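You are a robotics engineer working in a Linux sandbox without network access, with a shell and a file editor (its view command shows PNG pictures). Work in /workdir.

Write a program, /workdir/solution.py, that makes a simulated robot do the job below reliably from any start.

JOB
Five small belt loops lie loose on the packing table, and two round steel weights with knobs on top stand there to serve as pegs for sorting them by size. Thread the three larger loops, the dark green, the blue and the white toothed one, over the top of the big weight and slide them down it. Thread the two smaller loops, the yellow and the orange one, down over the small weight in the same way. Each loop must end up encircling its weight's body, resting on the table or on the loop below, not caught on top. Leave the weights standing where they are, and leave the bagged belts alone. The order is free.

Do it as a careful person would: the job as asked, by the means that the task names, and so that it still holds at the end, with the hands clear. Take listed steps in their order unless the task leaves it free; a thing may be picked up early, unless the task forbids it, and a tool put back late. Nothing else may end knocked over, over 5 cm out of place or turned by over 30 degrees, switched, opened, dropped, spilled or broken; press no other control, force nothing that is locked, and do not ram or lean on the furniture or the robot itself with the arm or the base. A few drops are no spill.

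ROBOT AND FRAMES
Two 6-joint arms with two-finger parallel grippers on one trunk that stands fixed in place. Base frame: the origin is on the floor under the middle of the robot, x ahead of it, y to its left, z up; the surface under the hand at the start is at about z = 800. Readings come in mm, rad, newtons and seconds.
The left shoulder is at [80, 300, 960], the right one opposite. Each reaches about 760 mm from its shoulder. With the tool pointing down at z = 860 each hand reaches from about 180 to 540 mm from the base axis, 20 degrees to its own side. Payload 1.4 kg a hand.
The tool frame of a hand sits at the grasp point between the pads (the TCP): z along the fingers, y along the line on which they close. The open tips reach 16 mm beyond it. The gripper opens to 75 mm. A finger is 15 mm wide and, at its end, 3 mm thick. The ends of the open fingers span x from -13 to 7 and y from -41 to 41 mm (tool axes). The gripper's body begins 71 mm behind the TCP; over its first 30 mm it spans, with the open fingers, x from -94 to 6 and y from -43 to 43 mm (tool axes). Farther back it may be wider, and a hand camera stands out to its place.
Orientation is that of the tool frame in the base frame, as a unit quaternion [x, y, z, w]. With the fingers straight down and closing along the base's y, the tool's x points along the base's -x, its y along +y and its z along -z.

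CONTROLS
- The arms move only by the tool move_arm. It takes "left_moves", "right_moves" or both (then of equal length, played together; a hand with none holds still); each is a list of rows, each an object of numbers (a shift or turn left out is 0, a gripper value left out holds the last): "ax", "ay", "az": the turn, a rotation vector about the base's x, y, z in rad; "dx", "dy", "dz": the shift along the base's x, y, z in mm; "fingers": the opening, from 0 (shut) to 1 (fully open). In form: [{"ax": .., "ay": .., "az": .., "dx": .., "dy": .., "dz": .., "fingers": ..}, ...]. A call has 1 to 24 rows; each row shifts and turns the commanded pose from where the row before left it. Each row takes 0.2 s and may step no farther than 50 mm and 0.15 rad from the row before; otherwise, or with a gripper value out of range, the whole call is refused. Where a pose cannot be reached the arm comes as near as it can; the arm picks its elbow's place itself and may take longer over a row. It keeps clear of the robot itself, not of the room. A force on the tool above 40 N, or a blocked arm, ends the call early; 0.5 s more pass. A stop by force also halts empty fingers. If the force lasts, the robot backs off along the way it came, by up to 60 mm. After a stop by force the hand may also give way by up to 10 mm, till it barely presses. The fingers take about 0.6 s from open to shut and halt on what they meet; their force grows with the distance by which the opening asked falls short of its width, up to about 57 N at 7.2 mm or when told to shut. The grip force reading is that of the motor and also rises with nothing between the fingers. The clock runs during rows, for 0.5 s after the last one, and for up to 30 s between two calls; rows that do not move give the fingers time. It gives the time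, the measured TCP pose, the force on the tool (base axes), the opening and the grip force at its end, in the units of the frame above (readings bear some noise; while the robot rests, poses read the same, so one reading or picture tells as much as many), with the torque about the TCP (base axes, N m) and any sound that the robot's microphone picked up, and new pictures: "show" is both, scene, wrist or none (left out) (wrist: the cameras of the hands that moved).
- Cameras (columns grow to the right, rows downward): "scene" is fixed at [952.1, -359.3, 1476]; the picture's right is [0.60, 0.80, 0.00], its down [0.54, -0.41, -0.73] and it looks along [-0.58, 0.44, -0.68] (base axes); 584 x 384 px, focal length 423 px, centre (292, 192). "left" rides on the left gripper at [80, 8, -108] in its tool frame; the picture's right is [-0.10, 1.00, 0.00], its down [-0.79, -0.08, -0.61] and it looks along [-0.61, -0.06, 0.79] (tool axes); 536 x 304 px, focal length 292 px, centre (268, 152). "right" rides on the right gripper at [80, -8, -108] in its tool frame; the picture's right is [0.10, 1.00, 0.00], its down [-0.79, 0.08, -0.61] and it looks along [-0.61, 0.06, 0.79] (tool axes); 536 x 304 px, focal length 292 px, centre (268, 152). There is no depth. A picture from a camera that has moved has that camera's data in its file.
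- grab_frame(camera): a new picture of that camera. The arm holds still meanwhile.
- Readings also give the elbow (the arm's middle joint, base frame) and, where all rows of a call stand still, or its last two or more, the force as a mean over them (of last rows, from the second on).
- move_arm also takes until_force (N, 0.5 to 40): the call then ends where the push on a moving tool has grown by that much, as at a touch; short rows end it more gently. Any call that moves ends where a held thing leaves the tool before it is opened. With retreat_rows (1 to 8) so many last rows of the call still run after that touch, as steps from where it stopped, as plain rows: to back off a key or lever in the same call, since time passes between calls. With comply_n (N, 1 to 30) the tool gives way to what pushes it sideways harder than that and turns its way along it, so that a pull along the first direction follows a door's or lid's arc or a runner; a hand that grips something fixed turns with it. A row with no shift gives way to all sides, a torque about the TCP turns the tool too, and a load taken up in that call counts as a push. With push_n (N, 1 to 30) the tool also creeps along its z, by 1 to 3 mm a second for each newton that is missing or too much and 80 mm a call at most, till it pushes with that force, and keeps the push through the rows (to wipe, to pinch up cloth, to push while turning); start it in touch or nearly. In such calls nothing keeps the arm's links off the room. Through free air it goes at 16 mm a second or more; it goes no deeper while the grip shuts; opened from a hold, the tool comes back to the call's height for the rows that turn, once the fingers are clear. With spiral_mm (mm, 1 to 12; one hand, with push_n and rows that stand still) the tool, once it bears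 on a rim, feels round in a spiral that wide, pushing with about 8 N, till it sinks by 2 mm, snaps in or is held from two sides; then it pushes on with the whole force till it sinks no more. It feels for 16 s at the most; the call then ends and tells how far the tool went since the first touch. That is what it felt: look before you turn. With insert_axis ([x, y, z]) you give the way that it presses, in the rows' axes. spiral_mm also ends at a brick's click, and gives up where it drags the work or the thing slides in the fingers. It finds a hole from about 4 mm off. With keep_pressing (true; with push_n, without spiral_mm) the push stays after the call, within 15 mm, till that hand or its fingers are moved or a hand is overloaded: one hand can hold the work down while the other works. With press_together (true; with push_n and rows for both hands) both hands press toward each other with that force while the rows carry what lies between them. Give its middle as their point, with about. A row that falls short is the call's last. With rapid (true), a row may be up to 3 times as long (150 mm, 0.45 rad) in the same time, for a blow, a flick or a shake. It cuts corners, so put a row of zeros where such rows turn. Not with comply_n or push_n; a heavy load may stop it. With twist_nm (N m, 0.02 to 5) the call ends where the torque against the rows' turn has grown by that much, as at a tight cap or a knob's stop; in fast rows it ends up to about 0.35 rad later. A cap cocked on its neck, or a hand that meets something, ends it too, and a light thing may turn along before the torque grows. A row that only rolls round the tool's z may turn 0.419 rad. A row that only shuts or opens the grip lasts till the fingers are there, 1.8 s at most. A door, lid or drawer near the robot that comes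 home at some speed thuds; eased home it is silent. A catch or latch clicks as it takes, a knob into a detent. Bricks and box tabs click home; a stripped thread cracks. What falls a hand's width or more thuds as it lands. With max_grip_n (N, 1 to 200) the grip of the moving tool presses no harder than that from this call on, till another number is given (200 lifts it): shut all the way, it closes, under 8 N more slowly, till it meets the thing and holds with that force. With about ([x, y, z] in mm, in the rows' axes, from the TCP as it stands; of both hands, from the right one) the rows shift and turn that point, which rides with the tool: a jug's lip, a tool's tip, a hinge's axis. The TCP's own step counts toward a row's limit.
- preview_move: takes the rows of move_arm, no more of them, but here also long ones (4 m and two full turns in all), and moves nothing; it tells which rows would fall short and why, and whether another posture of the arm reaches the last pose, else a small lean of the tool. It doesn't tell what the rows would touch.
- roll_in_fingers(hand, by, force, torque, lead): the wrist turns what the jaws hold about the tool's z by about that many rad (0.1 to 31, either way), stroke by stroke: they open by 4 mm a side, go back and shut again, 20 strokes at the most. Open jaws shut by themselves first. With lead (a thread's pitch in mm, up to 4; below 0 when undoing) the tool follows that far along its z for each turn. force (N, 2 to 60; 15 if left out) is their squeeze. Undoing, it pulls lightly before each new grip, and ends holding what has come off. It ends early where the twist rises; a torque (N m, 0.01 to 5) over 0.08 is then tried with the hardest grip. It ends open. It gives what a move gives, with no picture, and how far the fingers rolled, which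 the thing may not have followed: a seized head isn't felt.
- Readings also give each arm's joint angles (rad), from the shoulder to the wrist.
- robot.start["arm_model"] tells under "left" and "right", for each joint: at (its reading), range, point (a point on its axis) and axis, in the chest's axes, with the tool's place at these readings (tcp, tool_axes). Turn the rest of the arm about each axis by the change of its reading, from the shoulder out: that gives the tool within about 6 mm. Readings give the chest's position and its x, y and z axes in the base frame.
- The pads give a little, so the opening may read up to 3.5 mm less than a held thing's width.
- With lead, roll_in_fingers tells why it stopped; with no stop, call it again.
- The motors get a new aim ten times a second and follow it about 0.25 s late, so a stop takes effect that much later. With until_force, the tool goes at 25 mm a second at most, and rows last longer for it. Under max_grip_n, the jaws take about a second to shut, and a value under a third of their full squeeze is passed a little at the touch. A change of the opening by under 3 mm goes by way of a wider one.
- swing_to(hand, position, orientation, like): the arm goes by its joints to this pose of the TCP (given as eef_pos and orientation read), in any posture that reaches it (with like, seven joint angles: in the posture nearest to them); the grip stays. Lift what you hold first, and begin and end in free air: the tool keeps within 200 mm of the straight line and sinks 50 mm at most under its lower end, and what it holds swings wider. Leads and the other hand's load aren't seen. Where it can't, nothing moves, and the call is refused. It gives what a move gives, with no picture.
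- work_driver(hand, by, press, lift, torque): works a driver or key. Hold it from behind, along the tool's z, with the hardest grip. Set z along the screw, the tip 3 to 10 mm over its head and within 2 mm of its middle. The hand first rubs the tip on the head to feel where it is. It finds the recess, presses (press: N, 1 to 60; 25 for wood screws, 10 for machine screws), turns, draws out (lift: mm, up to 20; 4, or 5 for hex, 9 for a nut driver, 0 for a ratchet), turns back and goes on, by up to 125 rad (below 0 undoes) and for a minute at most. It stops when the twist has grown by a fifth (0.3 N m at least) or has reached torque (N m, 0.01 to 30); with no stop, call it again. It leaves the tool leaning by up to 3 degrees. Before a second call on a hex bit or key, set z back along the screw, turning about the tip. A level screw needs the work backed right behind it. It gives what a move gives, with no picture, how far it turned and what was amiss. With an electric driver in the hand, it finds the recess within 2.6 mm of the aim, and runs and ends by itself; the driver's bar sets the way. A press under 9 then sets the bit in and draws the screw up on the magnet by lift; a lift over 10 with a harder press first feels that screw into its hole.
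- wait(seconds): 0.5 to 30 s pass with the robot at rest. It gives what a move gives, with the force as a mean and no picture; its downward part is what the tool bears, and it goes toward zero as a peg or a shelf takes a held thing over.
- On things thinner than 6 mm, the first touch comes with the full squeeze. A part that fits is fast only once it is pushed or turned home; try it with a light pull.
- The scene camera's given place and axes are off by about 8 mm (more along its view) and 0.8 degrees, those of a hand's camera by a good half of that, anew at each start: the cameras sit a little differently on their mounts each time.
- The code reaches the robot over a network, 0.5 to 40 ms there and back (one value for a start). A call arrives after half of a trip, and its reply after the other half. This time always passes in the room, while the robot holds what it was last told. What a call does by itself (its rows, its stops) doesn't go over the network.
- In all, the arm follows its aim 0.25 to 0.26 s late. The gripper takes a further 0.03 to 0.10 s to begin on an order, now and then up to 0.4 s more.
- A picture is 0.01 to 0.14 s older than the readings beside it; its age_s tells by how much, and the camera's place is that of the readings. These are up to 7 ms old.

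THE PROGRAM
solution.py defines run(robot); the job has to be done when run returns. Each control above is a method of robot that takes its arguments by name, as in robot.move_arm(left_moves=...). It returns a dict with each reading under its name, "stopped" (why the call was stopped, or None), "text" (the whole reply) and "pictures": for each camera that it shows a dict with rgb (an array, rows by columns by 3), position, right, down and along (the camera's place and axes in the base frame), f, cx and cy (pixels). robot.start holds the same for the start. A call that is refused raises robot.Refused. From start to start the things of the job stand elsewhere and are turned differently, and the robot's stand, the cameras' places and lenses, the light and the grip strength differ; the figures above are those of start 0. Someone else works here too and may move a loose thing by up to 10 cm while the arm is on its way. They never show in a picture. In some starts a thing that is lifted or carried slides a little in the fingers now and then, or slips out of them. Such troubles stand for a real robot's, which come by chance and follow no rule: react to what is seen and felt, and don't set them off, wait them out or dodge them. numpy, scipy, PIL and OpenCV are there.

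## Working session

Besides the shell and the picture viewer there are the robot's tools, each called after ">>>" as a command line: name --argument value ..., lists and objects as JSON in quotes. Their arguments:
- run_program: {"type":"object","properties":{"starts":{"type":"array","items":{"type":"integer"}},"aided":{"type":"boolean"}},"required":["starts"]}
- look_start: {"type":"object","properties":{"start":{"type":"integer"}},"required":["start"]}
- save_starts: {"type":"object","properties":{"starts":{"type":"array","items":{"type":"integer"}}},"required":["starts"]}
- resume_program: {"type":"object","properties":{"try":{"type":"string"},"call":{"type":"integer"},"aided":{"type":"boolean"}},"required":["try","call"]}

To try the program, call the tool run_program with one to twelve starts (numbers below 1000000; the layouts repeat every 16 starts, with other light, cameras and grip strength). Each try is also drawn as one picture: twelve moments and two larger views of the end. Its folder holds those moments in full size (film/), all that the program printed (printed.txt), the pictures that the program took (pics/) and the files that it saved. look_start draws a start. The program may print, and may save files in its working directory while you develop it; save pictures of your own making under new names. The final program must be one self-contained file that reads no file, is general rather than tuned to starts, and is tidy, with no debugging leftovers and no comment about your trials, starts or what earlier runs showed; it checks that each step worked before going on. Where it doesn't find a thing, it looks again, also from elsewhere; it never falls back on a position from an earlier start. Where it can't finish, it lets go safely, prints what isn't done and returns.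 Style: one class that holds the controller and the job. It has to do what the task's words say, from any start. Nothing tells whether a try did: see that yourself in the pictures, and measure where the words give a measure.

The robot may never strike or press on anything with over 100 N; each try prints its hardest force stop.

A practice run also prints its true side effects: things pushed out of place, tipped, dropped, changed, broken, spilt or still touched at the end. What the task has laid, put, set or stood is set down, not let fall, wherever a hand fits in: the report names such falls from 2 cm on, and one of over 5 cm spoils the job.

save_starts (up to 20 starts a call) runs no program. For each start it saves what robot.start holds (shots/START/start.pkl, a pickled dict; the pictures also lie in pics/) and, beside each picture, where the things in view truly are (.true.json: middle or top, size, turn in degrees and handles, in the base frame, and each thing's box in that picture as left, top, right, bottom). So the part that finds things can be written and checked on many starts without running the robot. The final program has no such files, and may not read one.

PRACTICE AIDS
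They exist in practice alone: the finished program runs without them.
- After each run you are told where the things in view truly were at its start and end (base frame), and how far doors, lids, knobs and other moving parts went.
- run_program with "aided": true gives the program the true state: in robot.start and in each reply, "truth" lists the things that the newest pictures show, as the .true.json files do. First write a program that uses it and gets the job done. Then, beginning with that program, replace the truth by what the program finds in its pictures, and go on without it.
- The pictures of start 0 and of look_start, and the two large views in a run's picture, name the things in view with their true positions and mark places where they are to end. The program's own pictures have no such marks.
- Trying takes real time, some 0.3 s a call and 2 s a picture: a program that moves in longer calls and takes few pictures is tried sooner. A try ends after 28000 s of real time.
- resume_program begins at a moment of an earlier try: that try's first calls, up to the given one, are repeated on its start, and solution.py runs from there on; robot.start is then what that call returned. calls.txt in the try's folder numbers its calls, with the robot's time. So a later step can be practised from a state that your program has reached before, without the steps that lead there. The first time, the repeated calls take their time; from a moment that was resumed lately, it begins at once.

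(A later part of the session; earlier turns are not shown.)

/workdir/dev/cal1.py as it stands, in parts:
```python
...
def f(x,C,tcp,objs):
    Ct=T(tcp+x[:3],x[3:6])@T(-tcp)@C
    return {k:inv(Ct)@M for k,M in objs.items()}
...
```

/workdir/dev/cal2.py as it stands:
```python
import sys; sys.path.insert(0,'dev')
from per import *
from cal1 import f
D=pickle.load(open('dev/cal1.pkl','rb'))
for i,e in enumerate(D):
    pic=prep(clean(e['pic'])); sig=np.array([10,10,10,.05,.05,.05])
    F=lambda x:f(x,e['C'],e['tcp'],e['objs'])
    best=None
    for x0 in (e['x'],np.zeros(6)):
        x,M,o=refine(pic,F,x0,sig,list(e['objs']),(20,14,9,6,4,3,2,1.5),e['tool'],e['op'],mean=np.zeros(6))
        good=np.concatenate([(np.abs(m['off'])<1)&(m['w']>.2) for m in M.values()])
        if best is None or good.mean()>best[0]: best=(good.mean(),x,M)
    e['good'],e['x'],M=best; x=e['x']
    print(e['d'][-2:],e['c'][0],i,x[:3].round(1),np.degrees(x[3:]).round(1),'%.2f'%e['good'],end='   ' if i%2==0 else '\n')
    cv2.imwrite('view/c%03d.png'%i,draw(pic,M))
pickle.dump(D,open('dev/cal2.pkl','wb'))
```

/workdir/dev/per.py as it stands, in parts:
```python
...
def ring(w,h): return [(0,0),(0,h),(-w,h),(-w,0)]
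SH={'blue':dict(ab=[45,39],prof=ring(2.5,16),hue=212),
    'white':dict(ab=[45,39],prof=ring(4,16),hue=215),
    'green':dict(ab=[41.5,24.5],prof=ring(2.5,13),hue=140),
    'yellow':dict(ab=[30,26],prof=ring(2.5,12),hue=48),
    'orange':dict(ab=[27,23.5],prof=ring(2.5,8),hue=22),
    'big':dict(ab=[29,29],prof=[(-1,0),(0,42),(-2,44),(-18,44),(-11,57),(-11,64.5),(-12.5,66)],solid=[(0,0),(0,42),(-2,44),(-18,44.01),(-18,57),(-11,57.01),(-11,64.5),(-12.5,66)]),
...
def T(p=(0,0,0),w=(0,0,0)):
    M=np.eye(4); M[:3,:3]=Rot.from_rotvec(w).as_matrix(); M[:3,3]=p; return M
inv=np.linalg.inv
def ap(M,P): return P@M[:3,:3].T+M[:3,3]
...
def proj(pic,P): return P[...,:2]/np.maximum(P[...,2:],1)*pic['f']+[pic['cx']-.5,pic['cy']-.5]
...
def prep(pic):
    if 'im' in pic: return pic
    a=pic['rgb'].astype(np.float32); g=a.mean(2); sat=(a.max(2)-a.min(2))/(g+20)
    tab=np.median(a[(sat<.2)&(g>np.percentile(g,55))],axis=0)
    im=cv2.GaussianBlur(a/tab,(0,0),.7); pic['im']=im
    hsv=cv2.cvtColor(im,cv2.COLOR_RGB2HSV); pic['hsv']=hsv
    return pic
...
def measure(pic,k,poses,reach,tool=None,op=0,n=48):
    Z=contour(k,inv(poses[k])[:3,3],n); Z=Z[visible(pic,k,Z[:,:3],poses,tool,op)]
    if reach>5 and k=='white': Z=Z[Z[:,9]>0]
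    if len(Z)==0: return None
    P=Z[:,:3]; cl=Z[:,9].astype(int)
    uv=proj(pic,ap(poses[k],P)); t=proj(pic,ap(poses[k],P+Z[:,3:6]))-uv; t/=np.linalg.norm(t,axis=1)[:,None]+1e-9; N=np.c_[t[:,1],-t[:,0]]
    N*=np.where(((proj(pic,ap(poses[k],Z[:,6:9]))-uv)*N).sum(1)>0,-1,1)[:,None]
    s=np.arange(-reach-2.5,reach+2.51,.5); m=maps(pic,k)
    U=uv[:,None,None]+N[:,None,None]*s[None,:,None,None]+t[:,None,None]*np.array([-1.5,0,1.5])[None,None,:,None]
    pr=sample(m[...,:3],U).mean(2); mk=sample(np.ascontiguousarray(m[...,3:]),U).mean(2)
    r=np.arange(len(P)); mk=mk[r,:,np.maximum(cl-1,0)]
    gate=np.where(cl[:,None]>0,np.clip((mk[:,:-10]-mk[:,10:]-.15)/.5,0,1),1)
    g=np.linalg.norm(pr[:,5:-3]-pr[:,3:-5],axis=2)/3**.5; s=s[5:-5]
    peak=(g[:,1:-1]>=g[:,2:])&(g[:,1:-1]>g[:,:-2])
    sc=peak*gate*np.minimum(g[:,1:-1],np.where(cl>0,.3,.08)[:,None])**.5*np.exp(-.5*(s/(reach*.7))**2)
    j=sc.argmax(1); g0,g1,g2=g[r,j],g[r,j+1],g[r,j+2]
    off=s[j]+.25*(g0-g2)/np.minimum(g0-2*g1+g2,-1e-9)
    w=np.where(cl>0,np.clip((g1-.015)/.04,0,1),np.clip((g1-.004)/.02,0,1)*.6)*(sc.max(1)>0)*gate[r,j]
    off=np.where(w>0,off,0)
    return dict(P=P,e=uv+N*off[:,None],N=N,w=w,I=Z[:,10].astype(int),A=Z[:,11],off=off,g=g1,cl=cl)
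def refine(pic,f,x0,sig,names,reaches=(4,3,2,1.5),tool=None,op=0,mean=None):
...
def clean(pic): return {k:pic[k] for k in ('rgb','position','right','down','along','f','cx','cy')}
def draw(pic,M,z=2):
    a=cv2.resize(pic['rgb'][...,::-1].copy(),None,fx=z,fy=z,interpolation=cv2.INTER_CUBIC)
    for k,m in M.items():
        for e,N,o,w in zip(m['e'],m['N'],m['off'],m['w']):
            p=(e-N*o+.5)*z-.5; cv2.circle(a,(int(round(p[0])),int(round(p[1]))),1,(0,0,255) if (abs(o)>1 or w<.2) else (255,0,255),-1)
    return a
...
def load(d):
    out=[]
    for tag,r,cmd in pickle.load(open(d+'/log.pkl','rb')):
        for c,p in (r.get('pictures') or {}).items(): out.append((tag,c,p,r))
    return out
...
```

View /workdir/view/s.png

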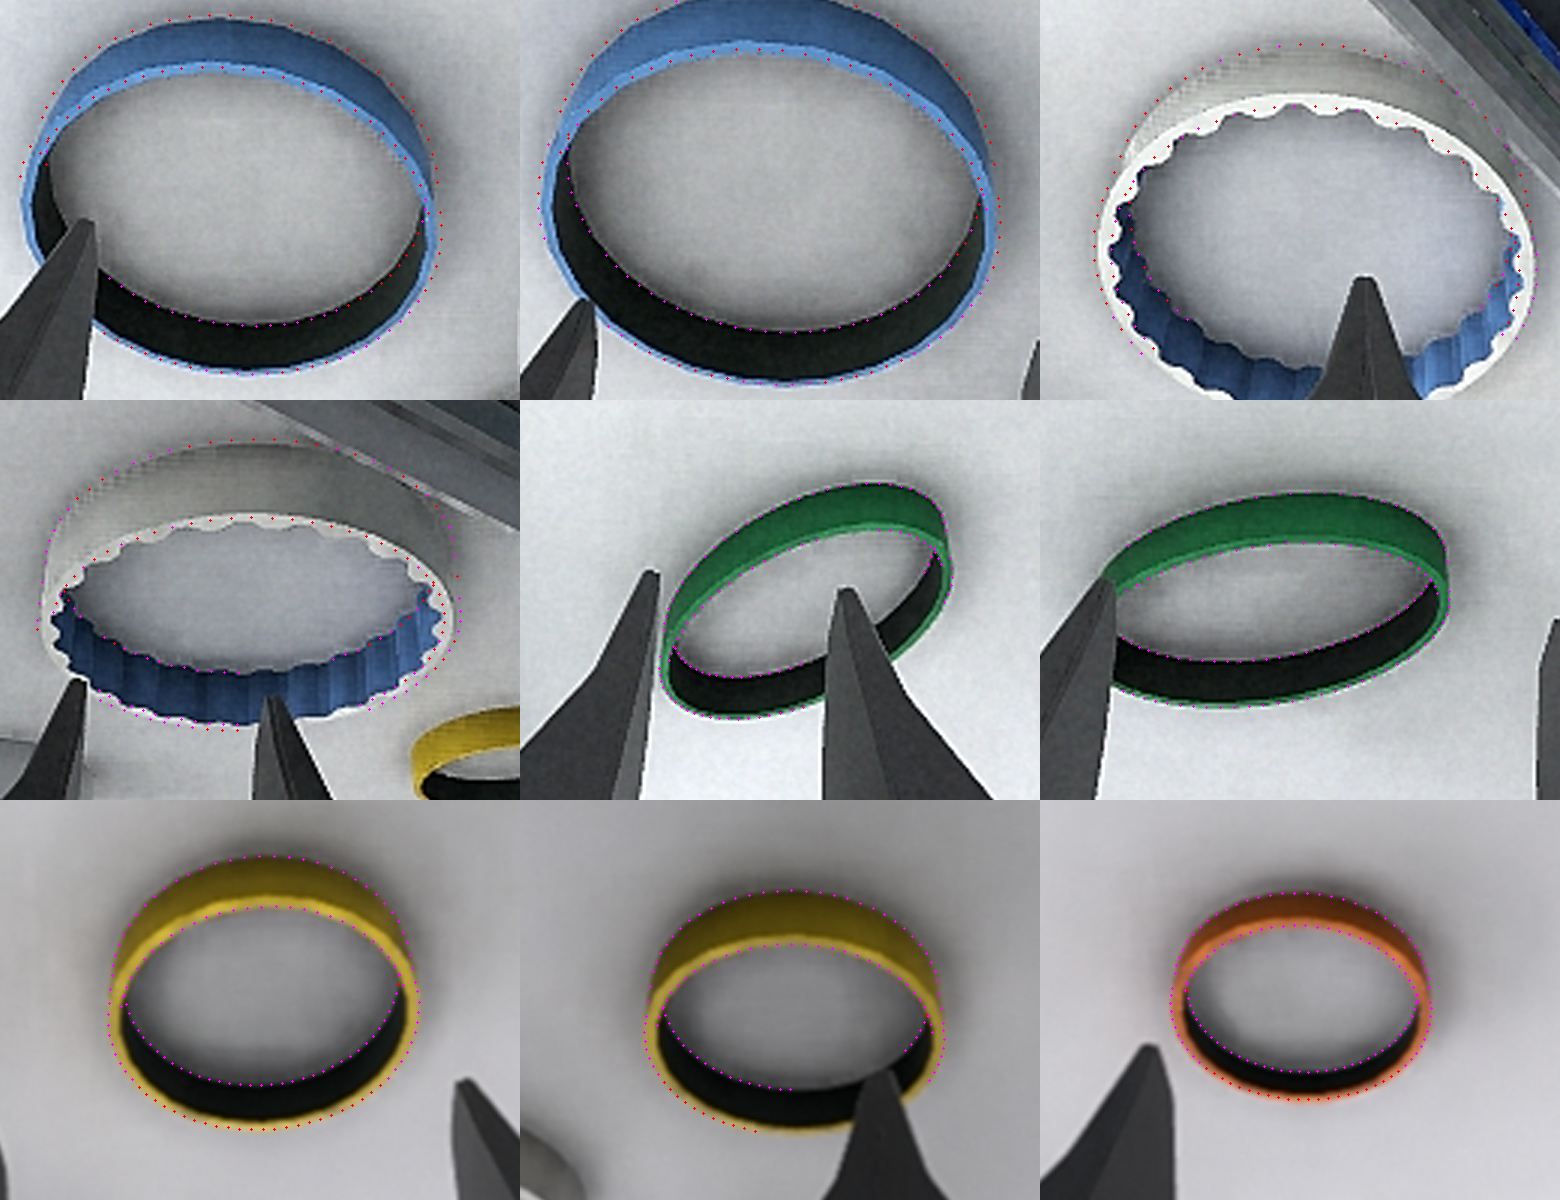

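```bash
cd /workdir; python3 - <<'EOF'
s=open('dev/per.py').read()
s=s.replace("ab=[45,39],prof=ring(2.5,16)","ab=[45,45],prof=ring(2.3,15)").replace("ab=[45,39],prof=ring(4,16)","ab=[45,45],prof=ring(3.3,16)").replace("ab=[41.5,24.5],prof=ring(2.5,13)","ab=[41.5,24.7],prof=ring(2.3,12.5)").replace("ab=[30,26],prof=ring(2.5,12)","ab=[30,30],prof=ring(2.2,12)").replace("ab=[27,23.5],prof=ring(2.5,8)","ab=[27,27],prof=ring(2.3,7.7)")
s=s.replace("g=np.linalg.norm(pr[:,5:-3]-pr[:,3:-5],axis=2)/3**.5; s=s[5:-5]","u=pr[:,8:]-pr[:,:-8]; u/=np.linalg.norm(u,axis=2,keepdims=True)+1e-6; g=np.maximum(((pr[:,5:-3]-pr[:,3:-5])*u).sum(2),0)/3**.5; s=s[5:-5]")
s=s.replace("sc=peak*gate*np.minimum(g[:,1:-1],np.where(cl>0,.3,.08)[:,None])**.5*","sc=peak*gate*np.where(cl[:,None]>0,g[:,1:-1],np.minimum(g[:,1:-1],.08)**.5)*")
open('dev/per.py','w').write(s)
EOF
sed -i "s/for x0 in (e\['x'\],np.zeros(6)):/for x0 in (e['x'],np.zeros(6)):/" dev/cal2.py
python3 dev/cal1.py runs/018_start8 runs/018_start21 runs/018_start34 runs/018_start47 >/dev/null; python3 dev/cal2.py
```

```text
t8 r 0 [-4.6 -6.5 -1.8] [-0.9 -1.6 -3.1] 0.80   t8 r 1 [-6.2 -6.4 -1.9] [-0.1 -1.5 -3.1] 0.77
t8 r 2 [-6.5 -4.9 -2.7] [ 0.6 -0.3 -3. ] 0.85   t8 r 3 [-5.2 -4.4 -1.4] [-1.1 -0.4 -2.8] 0.80
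t8 r 4 [-5.9 -0.  -3.1] [-0.2 -0.5 -3.1] 0.77   t8 r 5 [-7.2 -2.5 -3.3] [ 0.1  0.2 -3. ] 0.80
t8 r 6 [-8.1 -1.2 -1.1] [-0.7 -1.3 -3.1] 0.80   t8 r 7 [-8.3 -3.1 -1. ] [-0.4 -0.9 -3.2] 0.84
t8 r 8 [-6.9 -1.4 -2.4] [ 0.4 -1.4 -3.3] 0.84   t8 r 9 [-7.9 -1.5 -0.8] [-0.3 -0.4 -3.2] 0.99
t8 r 10 [-7.2 -5.3 -0.8] [-0.4 -0.3 -3.3] 0.92   t8 r 11 [-6.9 -4.4 -1.8] [-0.3  0.3 -3. ] 0.97
t8 l 12 [-3.  -7.8  1.4] [-1.7 -2.2  2.7] 0.75   t8 l 13 [-4.7 -7.3  2. ] [-1.5 -2.   2.4] 0.77
t8 l 14 [-1.8 -8.1  2.4] [-1.9 -2.4  2.7] 0.72   t8 l 15 [-4.2 -4.5  1.2] [-0.8 -2.2  2.4] 0.75
t8 l 16 [-3.2  3.  16.1] [ 1.1 -1.4  1.8] 0.45   t8 l 17 [-3.1 -2.9 10.4] [ 1.2 -3.2  2.5] 0.49
t8 l 18 [-3.1 -0.3  1.8] [ 0.3 -2.2  2.9] 0.72   t8 l 19 [1.1 0.9 3.4] [-0.3 -2.3 -0.5] 0.35
t8 l 20 [-0.6 -1.   2.2] [ 0.1 -2.2 -0. ] 0.85   21 r 21 [-4.9  1.   0.6] [ 1.2  0.5 -3.1] 0.69
21 r 22 [-6.4  2.2  2.3] [ 1.7  0.5 -2.3] 0.82   21 r 23 [-6.9  0.6  2. ] [ 1.5  0.9 -2.3] 0.80
21 r 24 [-4.7  0.7  1.3] [ 1.9  1.1 -2.3] 0.79   21 r 25 [-3.5  0.6  1.6] [1.7 1.7 0.2] 0.50
21 r 26 [-1.4 -2.8  0.4] [1.8 2.2 0.2] 0.48   21 r 27 [-2.4  4.   3.4] [ 1.5 -0.4 -2.9] 0.84
21 r 28 [-5.3  1.9  3.2] [ 1.5  0.1 -2.8] 0.92   21 r 29 [-4.5  0.8  3.1] [ 1.7  0.3 -2.9] 0.85
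21 r 30 [-6.4  1.4  2.9] [ 2.3  0.6 -1.8] 0.94   21 r 31 [-6.4  0.6  3.1] [ 2.2  0.8 -2. ] 0.92
21 r 32 [-7.   1.   3.6] [ 2.4  0.7 -1.5] 0.86   21 l 33 [ 2.5 -1.2 -0.4] [-0.7 -0.2 -0.1] 0.82
21 l 34 [ 4.2  0.3 -2.2] [-0.9 -0.4 -0.7] 0.77   21 l 35 [ 4.5 -0.4 -0.8] [-0.9 -0.2 -0.9] 0.83
21 l 36 [ 3.9  0.5 -1. ] [-0.8 -0.9 -0.9] 0.78   21 l 37 [ 0.4 -0.2  5. ] [ 1.4  0.7 -0.1] 0.56
21 l 38 [4.2 0.6 0.4] [-0.8 -0.3 -0.5] 0.72   21 l 39 [3.7 1.7 0.5] [-1.4  0.4 -0.4] 0.63
21 l 40 [3.8 1.1 0.6] [-1.2 -0.5 -0.9] 0.82   21 l 41 [2.1 5.  0.7] [-0.8 -0.2 -0.9] 0.79
34 r 42 [-0.8 -8.1 -2.8] [-1.9  1.7 -1.5] 0.82   34 r 43 [-1.7 -7.9 -4.4] [-1.2  1.8 -1.4] 0.88
34 r 44 [-0.8 -9.5 -7.7] [-1.   2.  -1.6] 0.85   34 r 45 [-2.6 -7.6 -6.6] [-1.2  2.  -1.4] 0.84
34 r 46 [-1.6 -6.5 -9. ] [-0.8  2.7 -1.2] 0.79   34 r 47 [  0.8  -8.3 -10.2] [-1.7  2.2 -1.8] 0.78
34 r 48 [-1.1 -5.3 -0.9] [-0.1  1.7 -1.2] 0.91   34 r 49 [-2.7 -3.4 -5.8] [ 0.3  1.9 -1.3] 0.91
34 r 50 [-2.4 -3.4 -6.5] [ 0.4  2.  -1.3] 0.86   34 r 51 [-2.3 -7.4 -4.9] [-0.6  2.2 -1.7] 0.91
34 r 52 [-2.7 -5.  -6.2] [-0.8  2.5 -1.9] 1.00   34 r 53 [-2.7 -4.9 -7.1] [-0.5  2.5 -1.4] 0.87
34 l 54 [-5.2  0.3  7.2] [-0.3  0.3  0.5] 0.78   34 l 55 [-5.6  0.   7.9] [-0.   0.6  0.7] 0.73
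34 l 56 [-7.9  4.5  6.9] [0.1 0.1 0.2] 0.78   34 l 57 [-4.8  4.9  8.4] [-0.1  0.   0.5] 0.74
34 l 58 [-8.5  4.2  8.6] [-0.2 -0.2  0.4] 0.75   34 l 59 [-8.9  1.9  7.7] [-0.3 -0.1  0.5] 0.75
34 l 60 [-2.8 -1.8 10.1] [-0.5 -0.2  0.5] 0.80   34 l 61 [-5.8 -1.5  9.6] [-0.6 -0.3  0.5] 0.84
34 l 62 [-2.4 -2.1 10.2] [-0.7  0.2  0.9] 0.87   47 r 63 [ 2.  -0.2 -8.4] [ 2.1  0.8 -1.7] 0.86
47 r 64 [-0.4  4.1 -4.2] [ 1.6  0.4 -0.9] 0.82   47 r 65 [ 1.6  0.6 -8.8] [ 2.   0.7 -1.7] 0.83
47 r 66 [ 3.7  1.4 -3.7] [1.6 1.7 0.2] 0.73   47 r 67 [ 4.6  1.8 -3.8] [0.5 1.5 1.2] 0.52
47 r 68 [10.3  1.1  4.2] [0.6 1.3 1. ] 0.53   47 r 69 [ 1.6  2.8 -5.9] [ 2.2 -0.4 -1.3] 0.94
47 r 70 [ 3.  -1.2 -4.6] [ 2.7  0.2 -1.2] 0.88   47 r 71 [ 3.1 -0.2 -3. ] [ 2.5  0.4 -0.4] 0.81
47 r 72 [ 5.3 -3.3 -2.5] [ 2.6 -0.   0.6] 0.95   47 r 73 [ 4.7 -2.2 -1.3] [2.2 0.1 0.6] 0.93
47 r 74 [ 5.  -1.5 -0.2] [ 2.  -0.3  1.3] 0.99   47 l 75 [ 2.7 10.4 -5.1] [ 4.3  1.3 -1.9] 0.69
47 l 76 [ 4.2 10.2 -2.9] [ 4.3  1.5 -1.9] 0.78   47 l 77 [  3.2   5.4 -10.3] [ 3.9  1.3 -0.8] 0.70
47 l 78 [ 2.   2.5 -2.6] [ 3.2  2.4 -2.6] 0.78   47 l 79 [ 0.2  7.8 -5.6] [ 3.8  2.6 -1.6] 0.64
47 l 80 [-1.3  4.1 -6.4] [ 4.3  2.1 -0.3] 0.62   47 l 81 [-1.1  6.1 -3.8] [ 3.3  2.3 -2.3] 0.75
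47 l 82 [-0.1  5.1 -6.6] [ 3.4  2.7 -1.5] 0.73   47 l 83 [ 0.8  7.8 -7.7] [ 4.   2.2 -0.7] 0.77
```

```bash
cd /workdir; cat > dev/cal4.py <<'EOF'
import sys; sys.path.insert(0,'dev')
from per import *
from cal1 import f
D=[e for e in pickle.load(open('dev/cal2.pkl','rb')) if e['good']>.68]
for e in D: e['p']=prep(clean(e['pic']))
for k in SH: SH[k]['prof']=[list(p) for p in SH[k]['prof']]
for it in range(4):
    acc={}
    for e in D:
        pic=e['p']; ks=list(e['objs']); n=len(ks)
        def F(x): return f(x,e['C'],e['tcp'],{k:T([x[6+2*i],x[7+2*i],0])@e['objs'][k] for i,k in enumerate(ks)})
        x0=e.get('X',np.r_[e['x'],np.zeros(2*n)])
        x,M,o=refine(pic,F,x0,np.r_[10,10,10,.05,.05,.05,np.full(2*n,.2)],ks,(2.5,2),e['tool'],e['op'],mean=0*x0); e['X']=x; e['M']=M
        ps=F(x)
        for k,m in M.items():
            if np.linalg.norm(ps[k][:3,3])>260: continue
            pr=lambda P:(proj(pic,ap(ps[k],P))*m['N']).sum(1)
            r=(m['e']*m['N']).sum(1)-pr(m['P']); rad=np.c_[np.cos(m['A']),np.sin(m['A']),0*m['A']]
            J=np.c_[pr(m['P']+rad)-pr(m['P']),pr(m['P']+[0,0,1])-pr(m['P']),r,m['w']]
            for i in set(m['I']): acc.setdefault((k,i),[]).append(J[m['I']==i])
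    for (k,i),J in sorted(acc.items()):
        J=np.vstack(J); p=np.zeros(2)
        for _ in range(10):
            w=J[:,3]/(1+((J[:,2]-J[:,:2]@p)/.6)**2); p=np.linalg.solve((J[:,:2].T*w)@J[:,:2]+3*np.eye(2),(J[:,:2].T*w)@J[:,2])
        if i>=0 and 'hue' not in SH[k]: SH[k]['prof'][i]=list(np.array(SH[k]['prof'][i])+p)
        if it==3: print(k,i,p,np.array(SH[k]['prof'][i]),'n',len(J),'w %.2f'%J[:,3].mean(),'mad %.2f'%np.median(np.abs(J[:,2]-J[:,:2]@p)[J[:,3]>.2]))
ims=[]
for k in ('big','small'):
    L=sorted([(np.linalg.norm((inv(e['C'])@e['objs'][k])[:3,3]),i) for i,e in enumerate(D) if k in e['M'] and len(e['M'][k]['w'])>150])[:4]
    for _,i in L:
        e=D[i]; m=e['M'][k]; a=draw(e['p'],{k:m},3); c=(m['e'].mean(0)*3).astype(int); a=cv2.copyMakeBorder(a,300,300,300,300,cv2.BORDER_CONSTANT); ims.append(a[c[1]+100:c[1]+500,c[0]+110:c[0]+490][::-1,::-1])
cv2.imwrite('view/s.png',np.vstack([np.hstack(ims[i:i+4]) for i in (0,4)]))
EOF
time python3 dev/cal4.py
```

```text
big -1 [-0.12  0.  ] [-11.93  65.96] n 143 w 0.56 mad 0.40
big 0 [-0.07 -0.07] [-1.33 -0.28] n 26 w 0.50 mad 0.59
big 1 [ 0.03 -0.02] [-0.11 42.45] n 298 w 0.58 mad 0.16
big 2 [ 0.02 -0.02] [-1.58 44.07] n 302 w 0.58 mad 0.20
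big 3 [0.27 0.3 ] [-17.64  45.58] n 191 w 0.53 mad 0.35
big 4 [0.04 0.01] [-10.28  57.29] n 217 w 0.56 mad 0.29
big 5 [0.03 0.  ] [-10.34  64.54] n 304 w 0.55 mad 0.23
big 6 [ 0.02 -0.01] [-11.91  65.95] n 337 w 0.54 mad 0.17
blue -1 [ 0.02 -0.  ] [-2.3  0. ] n 70 w 0.98 mad 0.21
blue 0 [-0.14 -0.43] [0 0] n 322 w 1.00 mad 0.10
blue 1 [ 0.07 -0.19] [ 0 15] n 428 w 0.99 mad 0.41
blue 2 [0.02 0.3 ] [-2.3 15. ] n 343 w 0.99 mad 0.12
blue 3 [ 0.   -0.03] [-2.3  0. ] n 405 w 0.95 mad 0.09
green -1 [-0.02  0.  ] [-2.3  0. ] n 48 w 1.00 mad 0.12
green 0 [-0.11 -0.15] [0 0] n 271 w 1.00 mad 0.08
green 1 [ 0.01 -0.07] [ 0.  12.5] n 337 w 1.00 mad 0.10
green 2 [0.01 0.04] [-2.3 12.5] n 279 w 0.96 mad 0.15
green 3 [-0.02  0.1 ] [-2.3  0. ] n 279 w 0.89 mad 0.08
orange -1 [-0.01  0.  ] [-2.3  0. ] n 43 w 1.00 mad 0.11
orange 0 [-0.1  -0.02] [0 0] n 226 w 1.00 mad 0.09
orange 1 [ 0.04 -0.63] [0.  7.7] n 260 w 0.76 mad 0.26
orange 2 [ 0.05 -0.18] [-2.3  7.7] n 219 w 0.94 mad 0.17
orange 3 [0.06 0.21] [-2.3  0. ] n 255 w 0.98 mad 0.15
small -1 [0.02 0.  ] [-7.07 38.61] n 212 w 0.54 mad 0.47
small 0 [0.19 0.28] [-0.01  1.46] n 369 w 0.47 mad 0.31
small 1 [-0.   -0.01] [ 0.13 24.13] n 461 w 0.54 mad 0.17
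small 2 [ 0.   -0.02] [-1.35 25.78] n 494 w 0.55 mad 0.25
small 3 [0.02 0.  ] [-10.54  26.27] n 314 w 0.56 mad 0.46
small 4 [0.03 0.02] [-5.92 33.64] n 372 w 0.56 mad 0.29
small 5 [-0.   -0.02] [-5.85 37.33] n 489 w 0.53 mad 0.20
small 6 [ 0.   -0.01] [-7.07 38.59] n 589 w 0.56 mad 0.21
white -1 [-0.01  0.  ] [-3.3  0. ] n 81 w 0.56 mad 0.20
white 0 [ 0.1  -0.09] [0 0] n 418 w 0.52 mad 0.18
white 1 [-0.04  0.06] [ 0 16] n 452 w 0.56 mad 0.23
white 2 [-0.41 -0.05] [-3.3 16. ] n 882 w 0.78 mad 0.61
white 3 [-0.49  0.48] [-3.3  0. ] n 452 w 0.89 mad 0.58
yellow -1 [-0.1 -0. ] [-2.2  0. ] n 74 w 0.98 mad 0.13
yellow 0 [-0.15 -0.06] [0 0] n 435 w 1.00 mad 0.10
yellow 1 [-0.04 -0.35] [ 0 12] n 450 w 0.64 mad 0.38
yellow 2 [-0.13 -0.3 ] [-2.2 12. ] n 417 w 0.94 mad 0.17
yellow 3 [-0.06  0.26] [-2.2  0. ] n 401 w 0.94 mad 0.13
real	1m0.174s
user	0m58.157s
sys	0m2.019s
```

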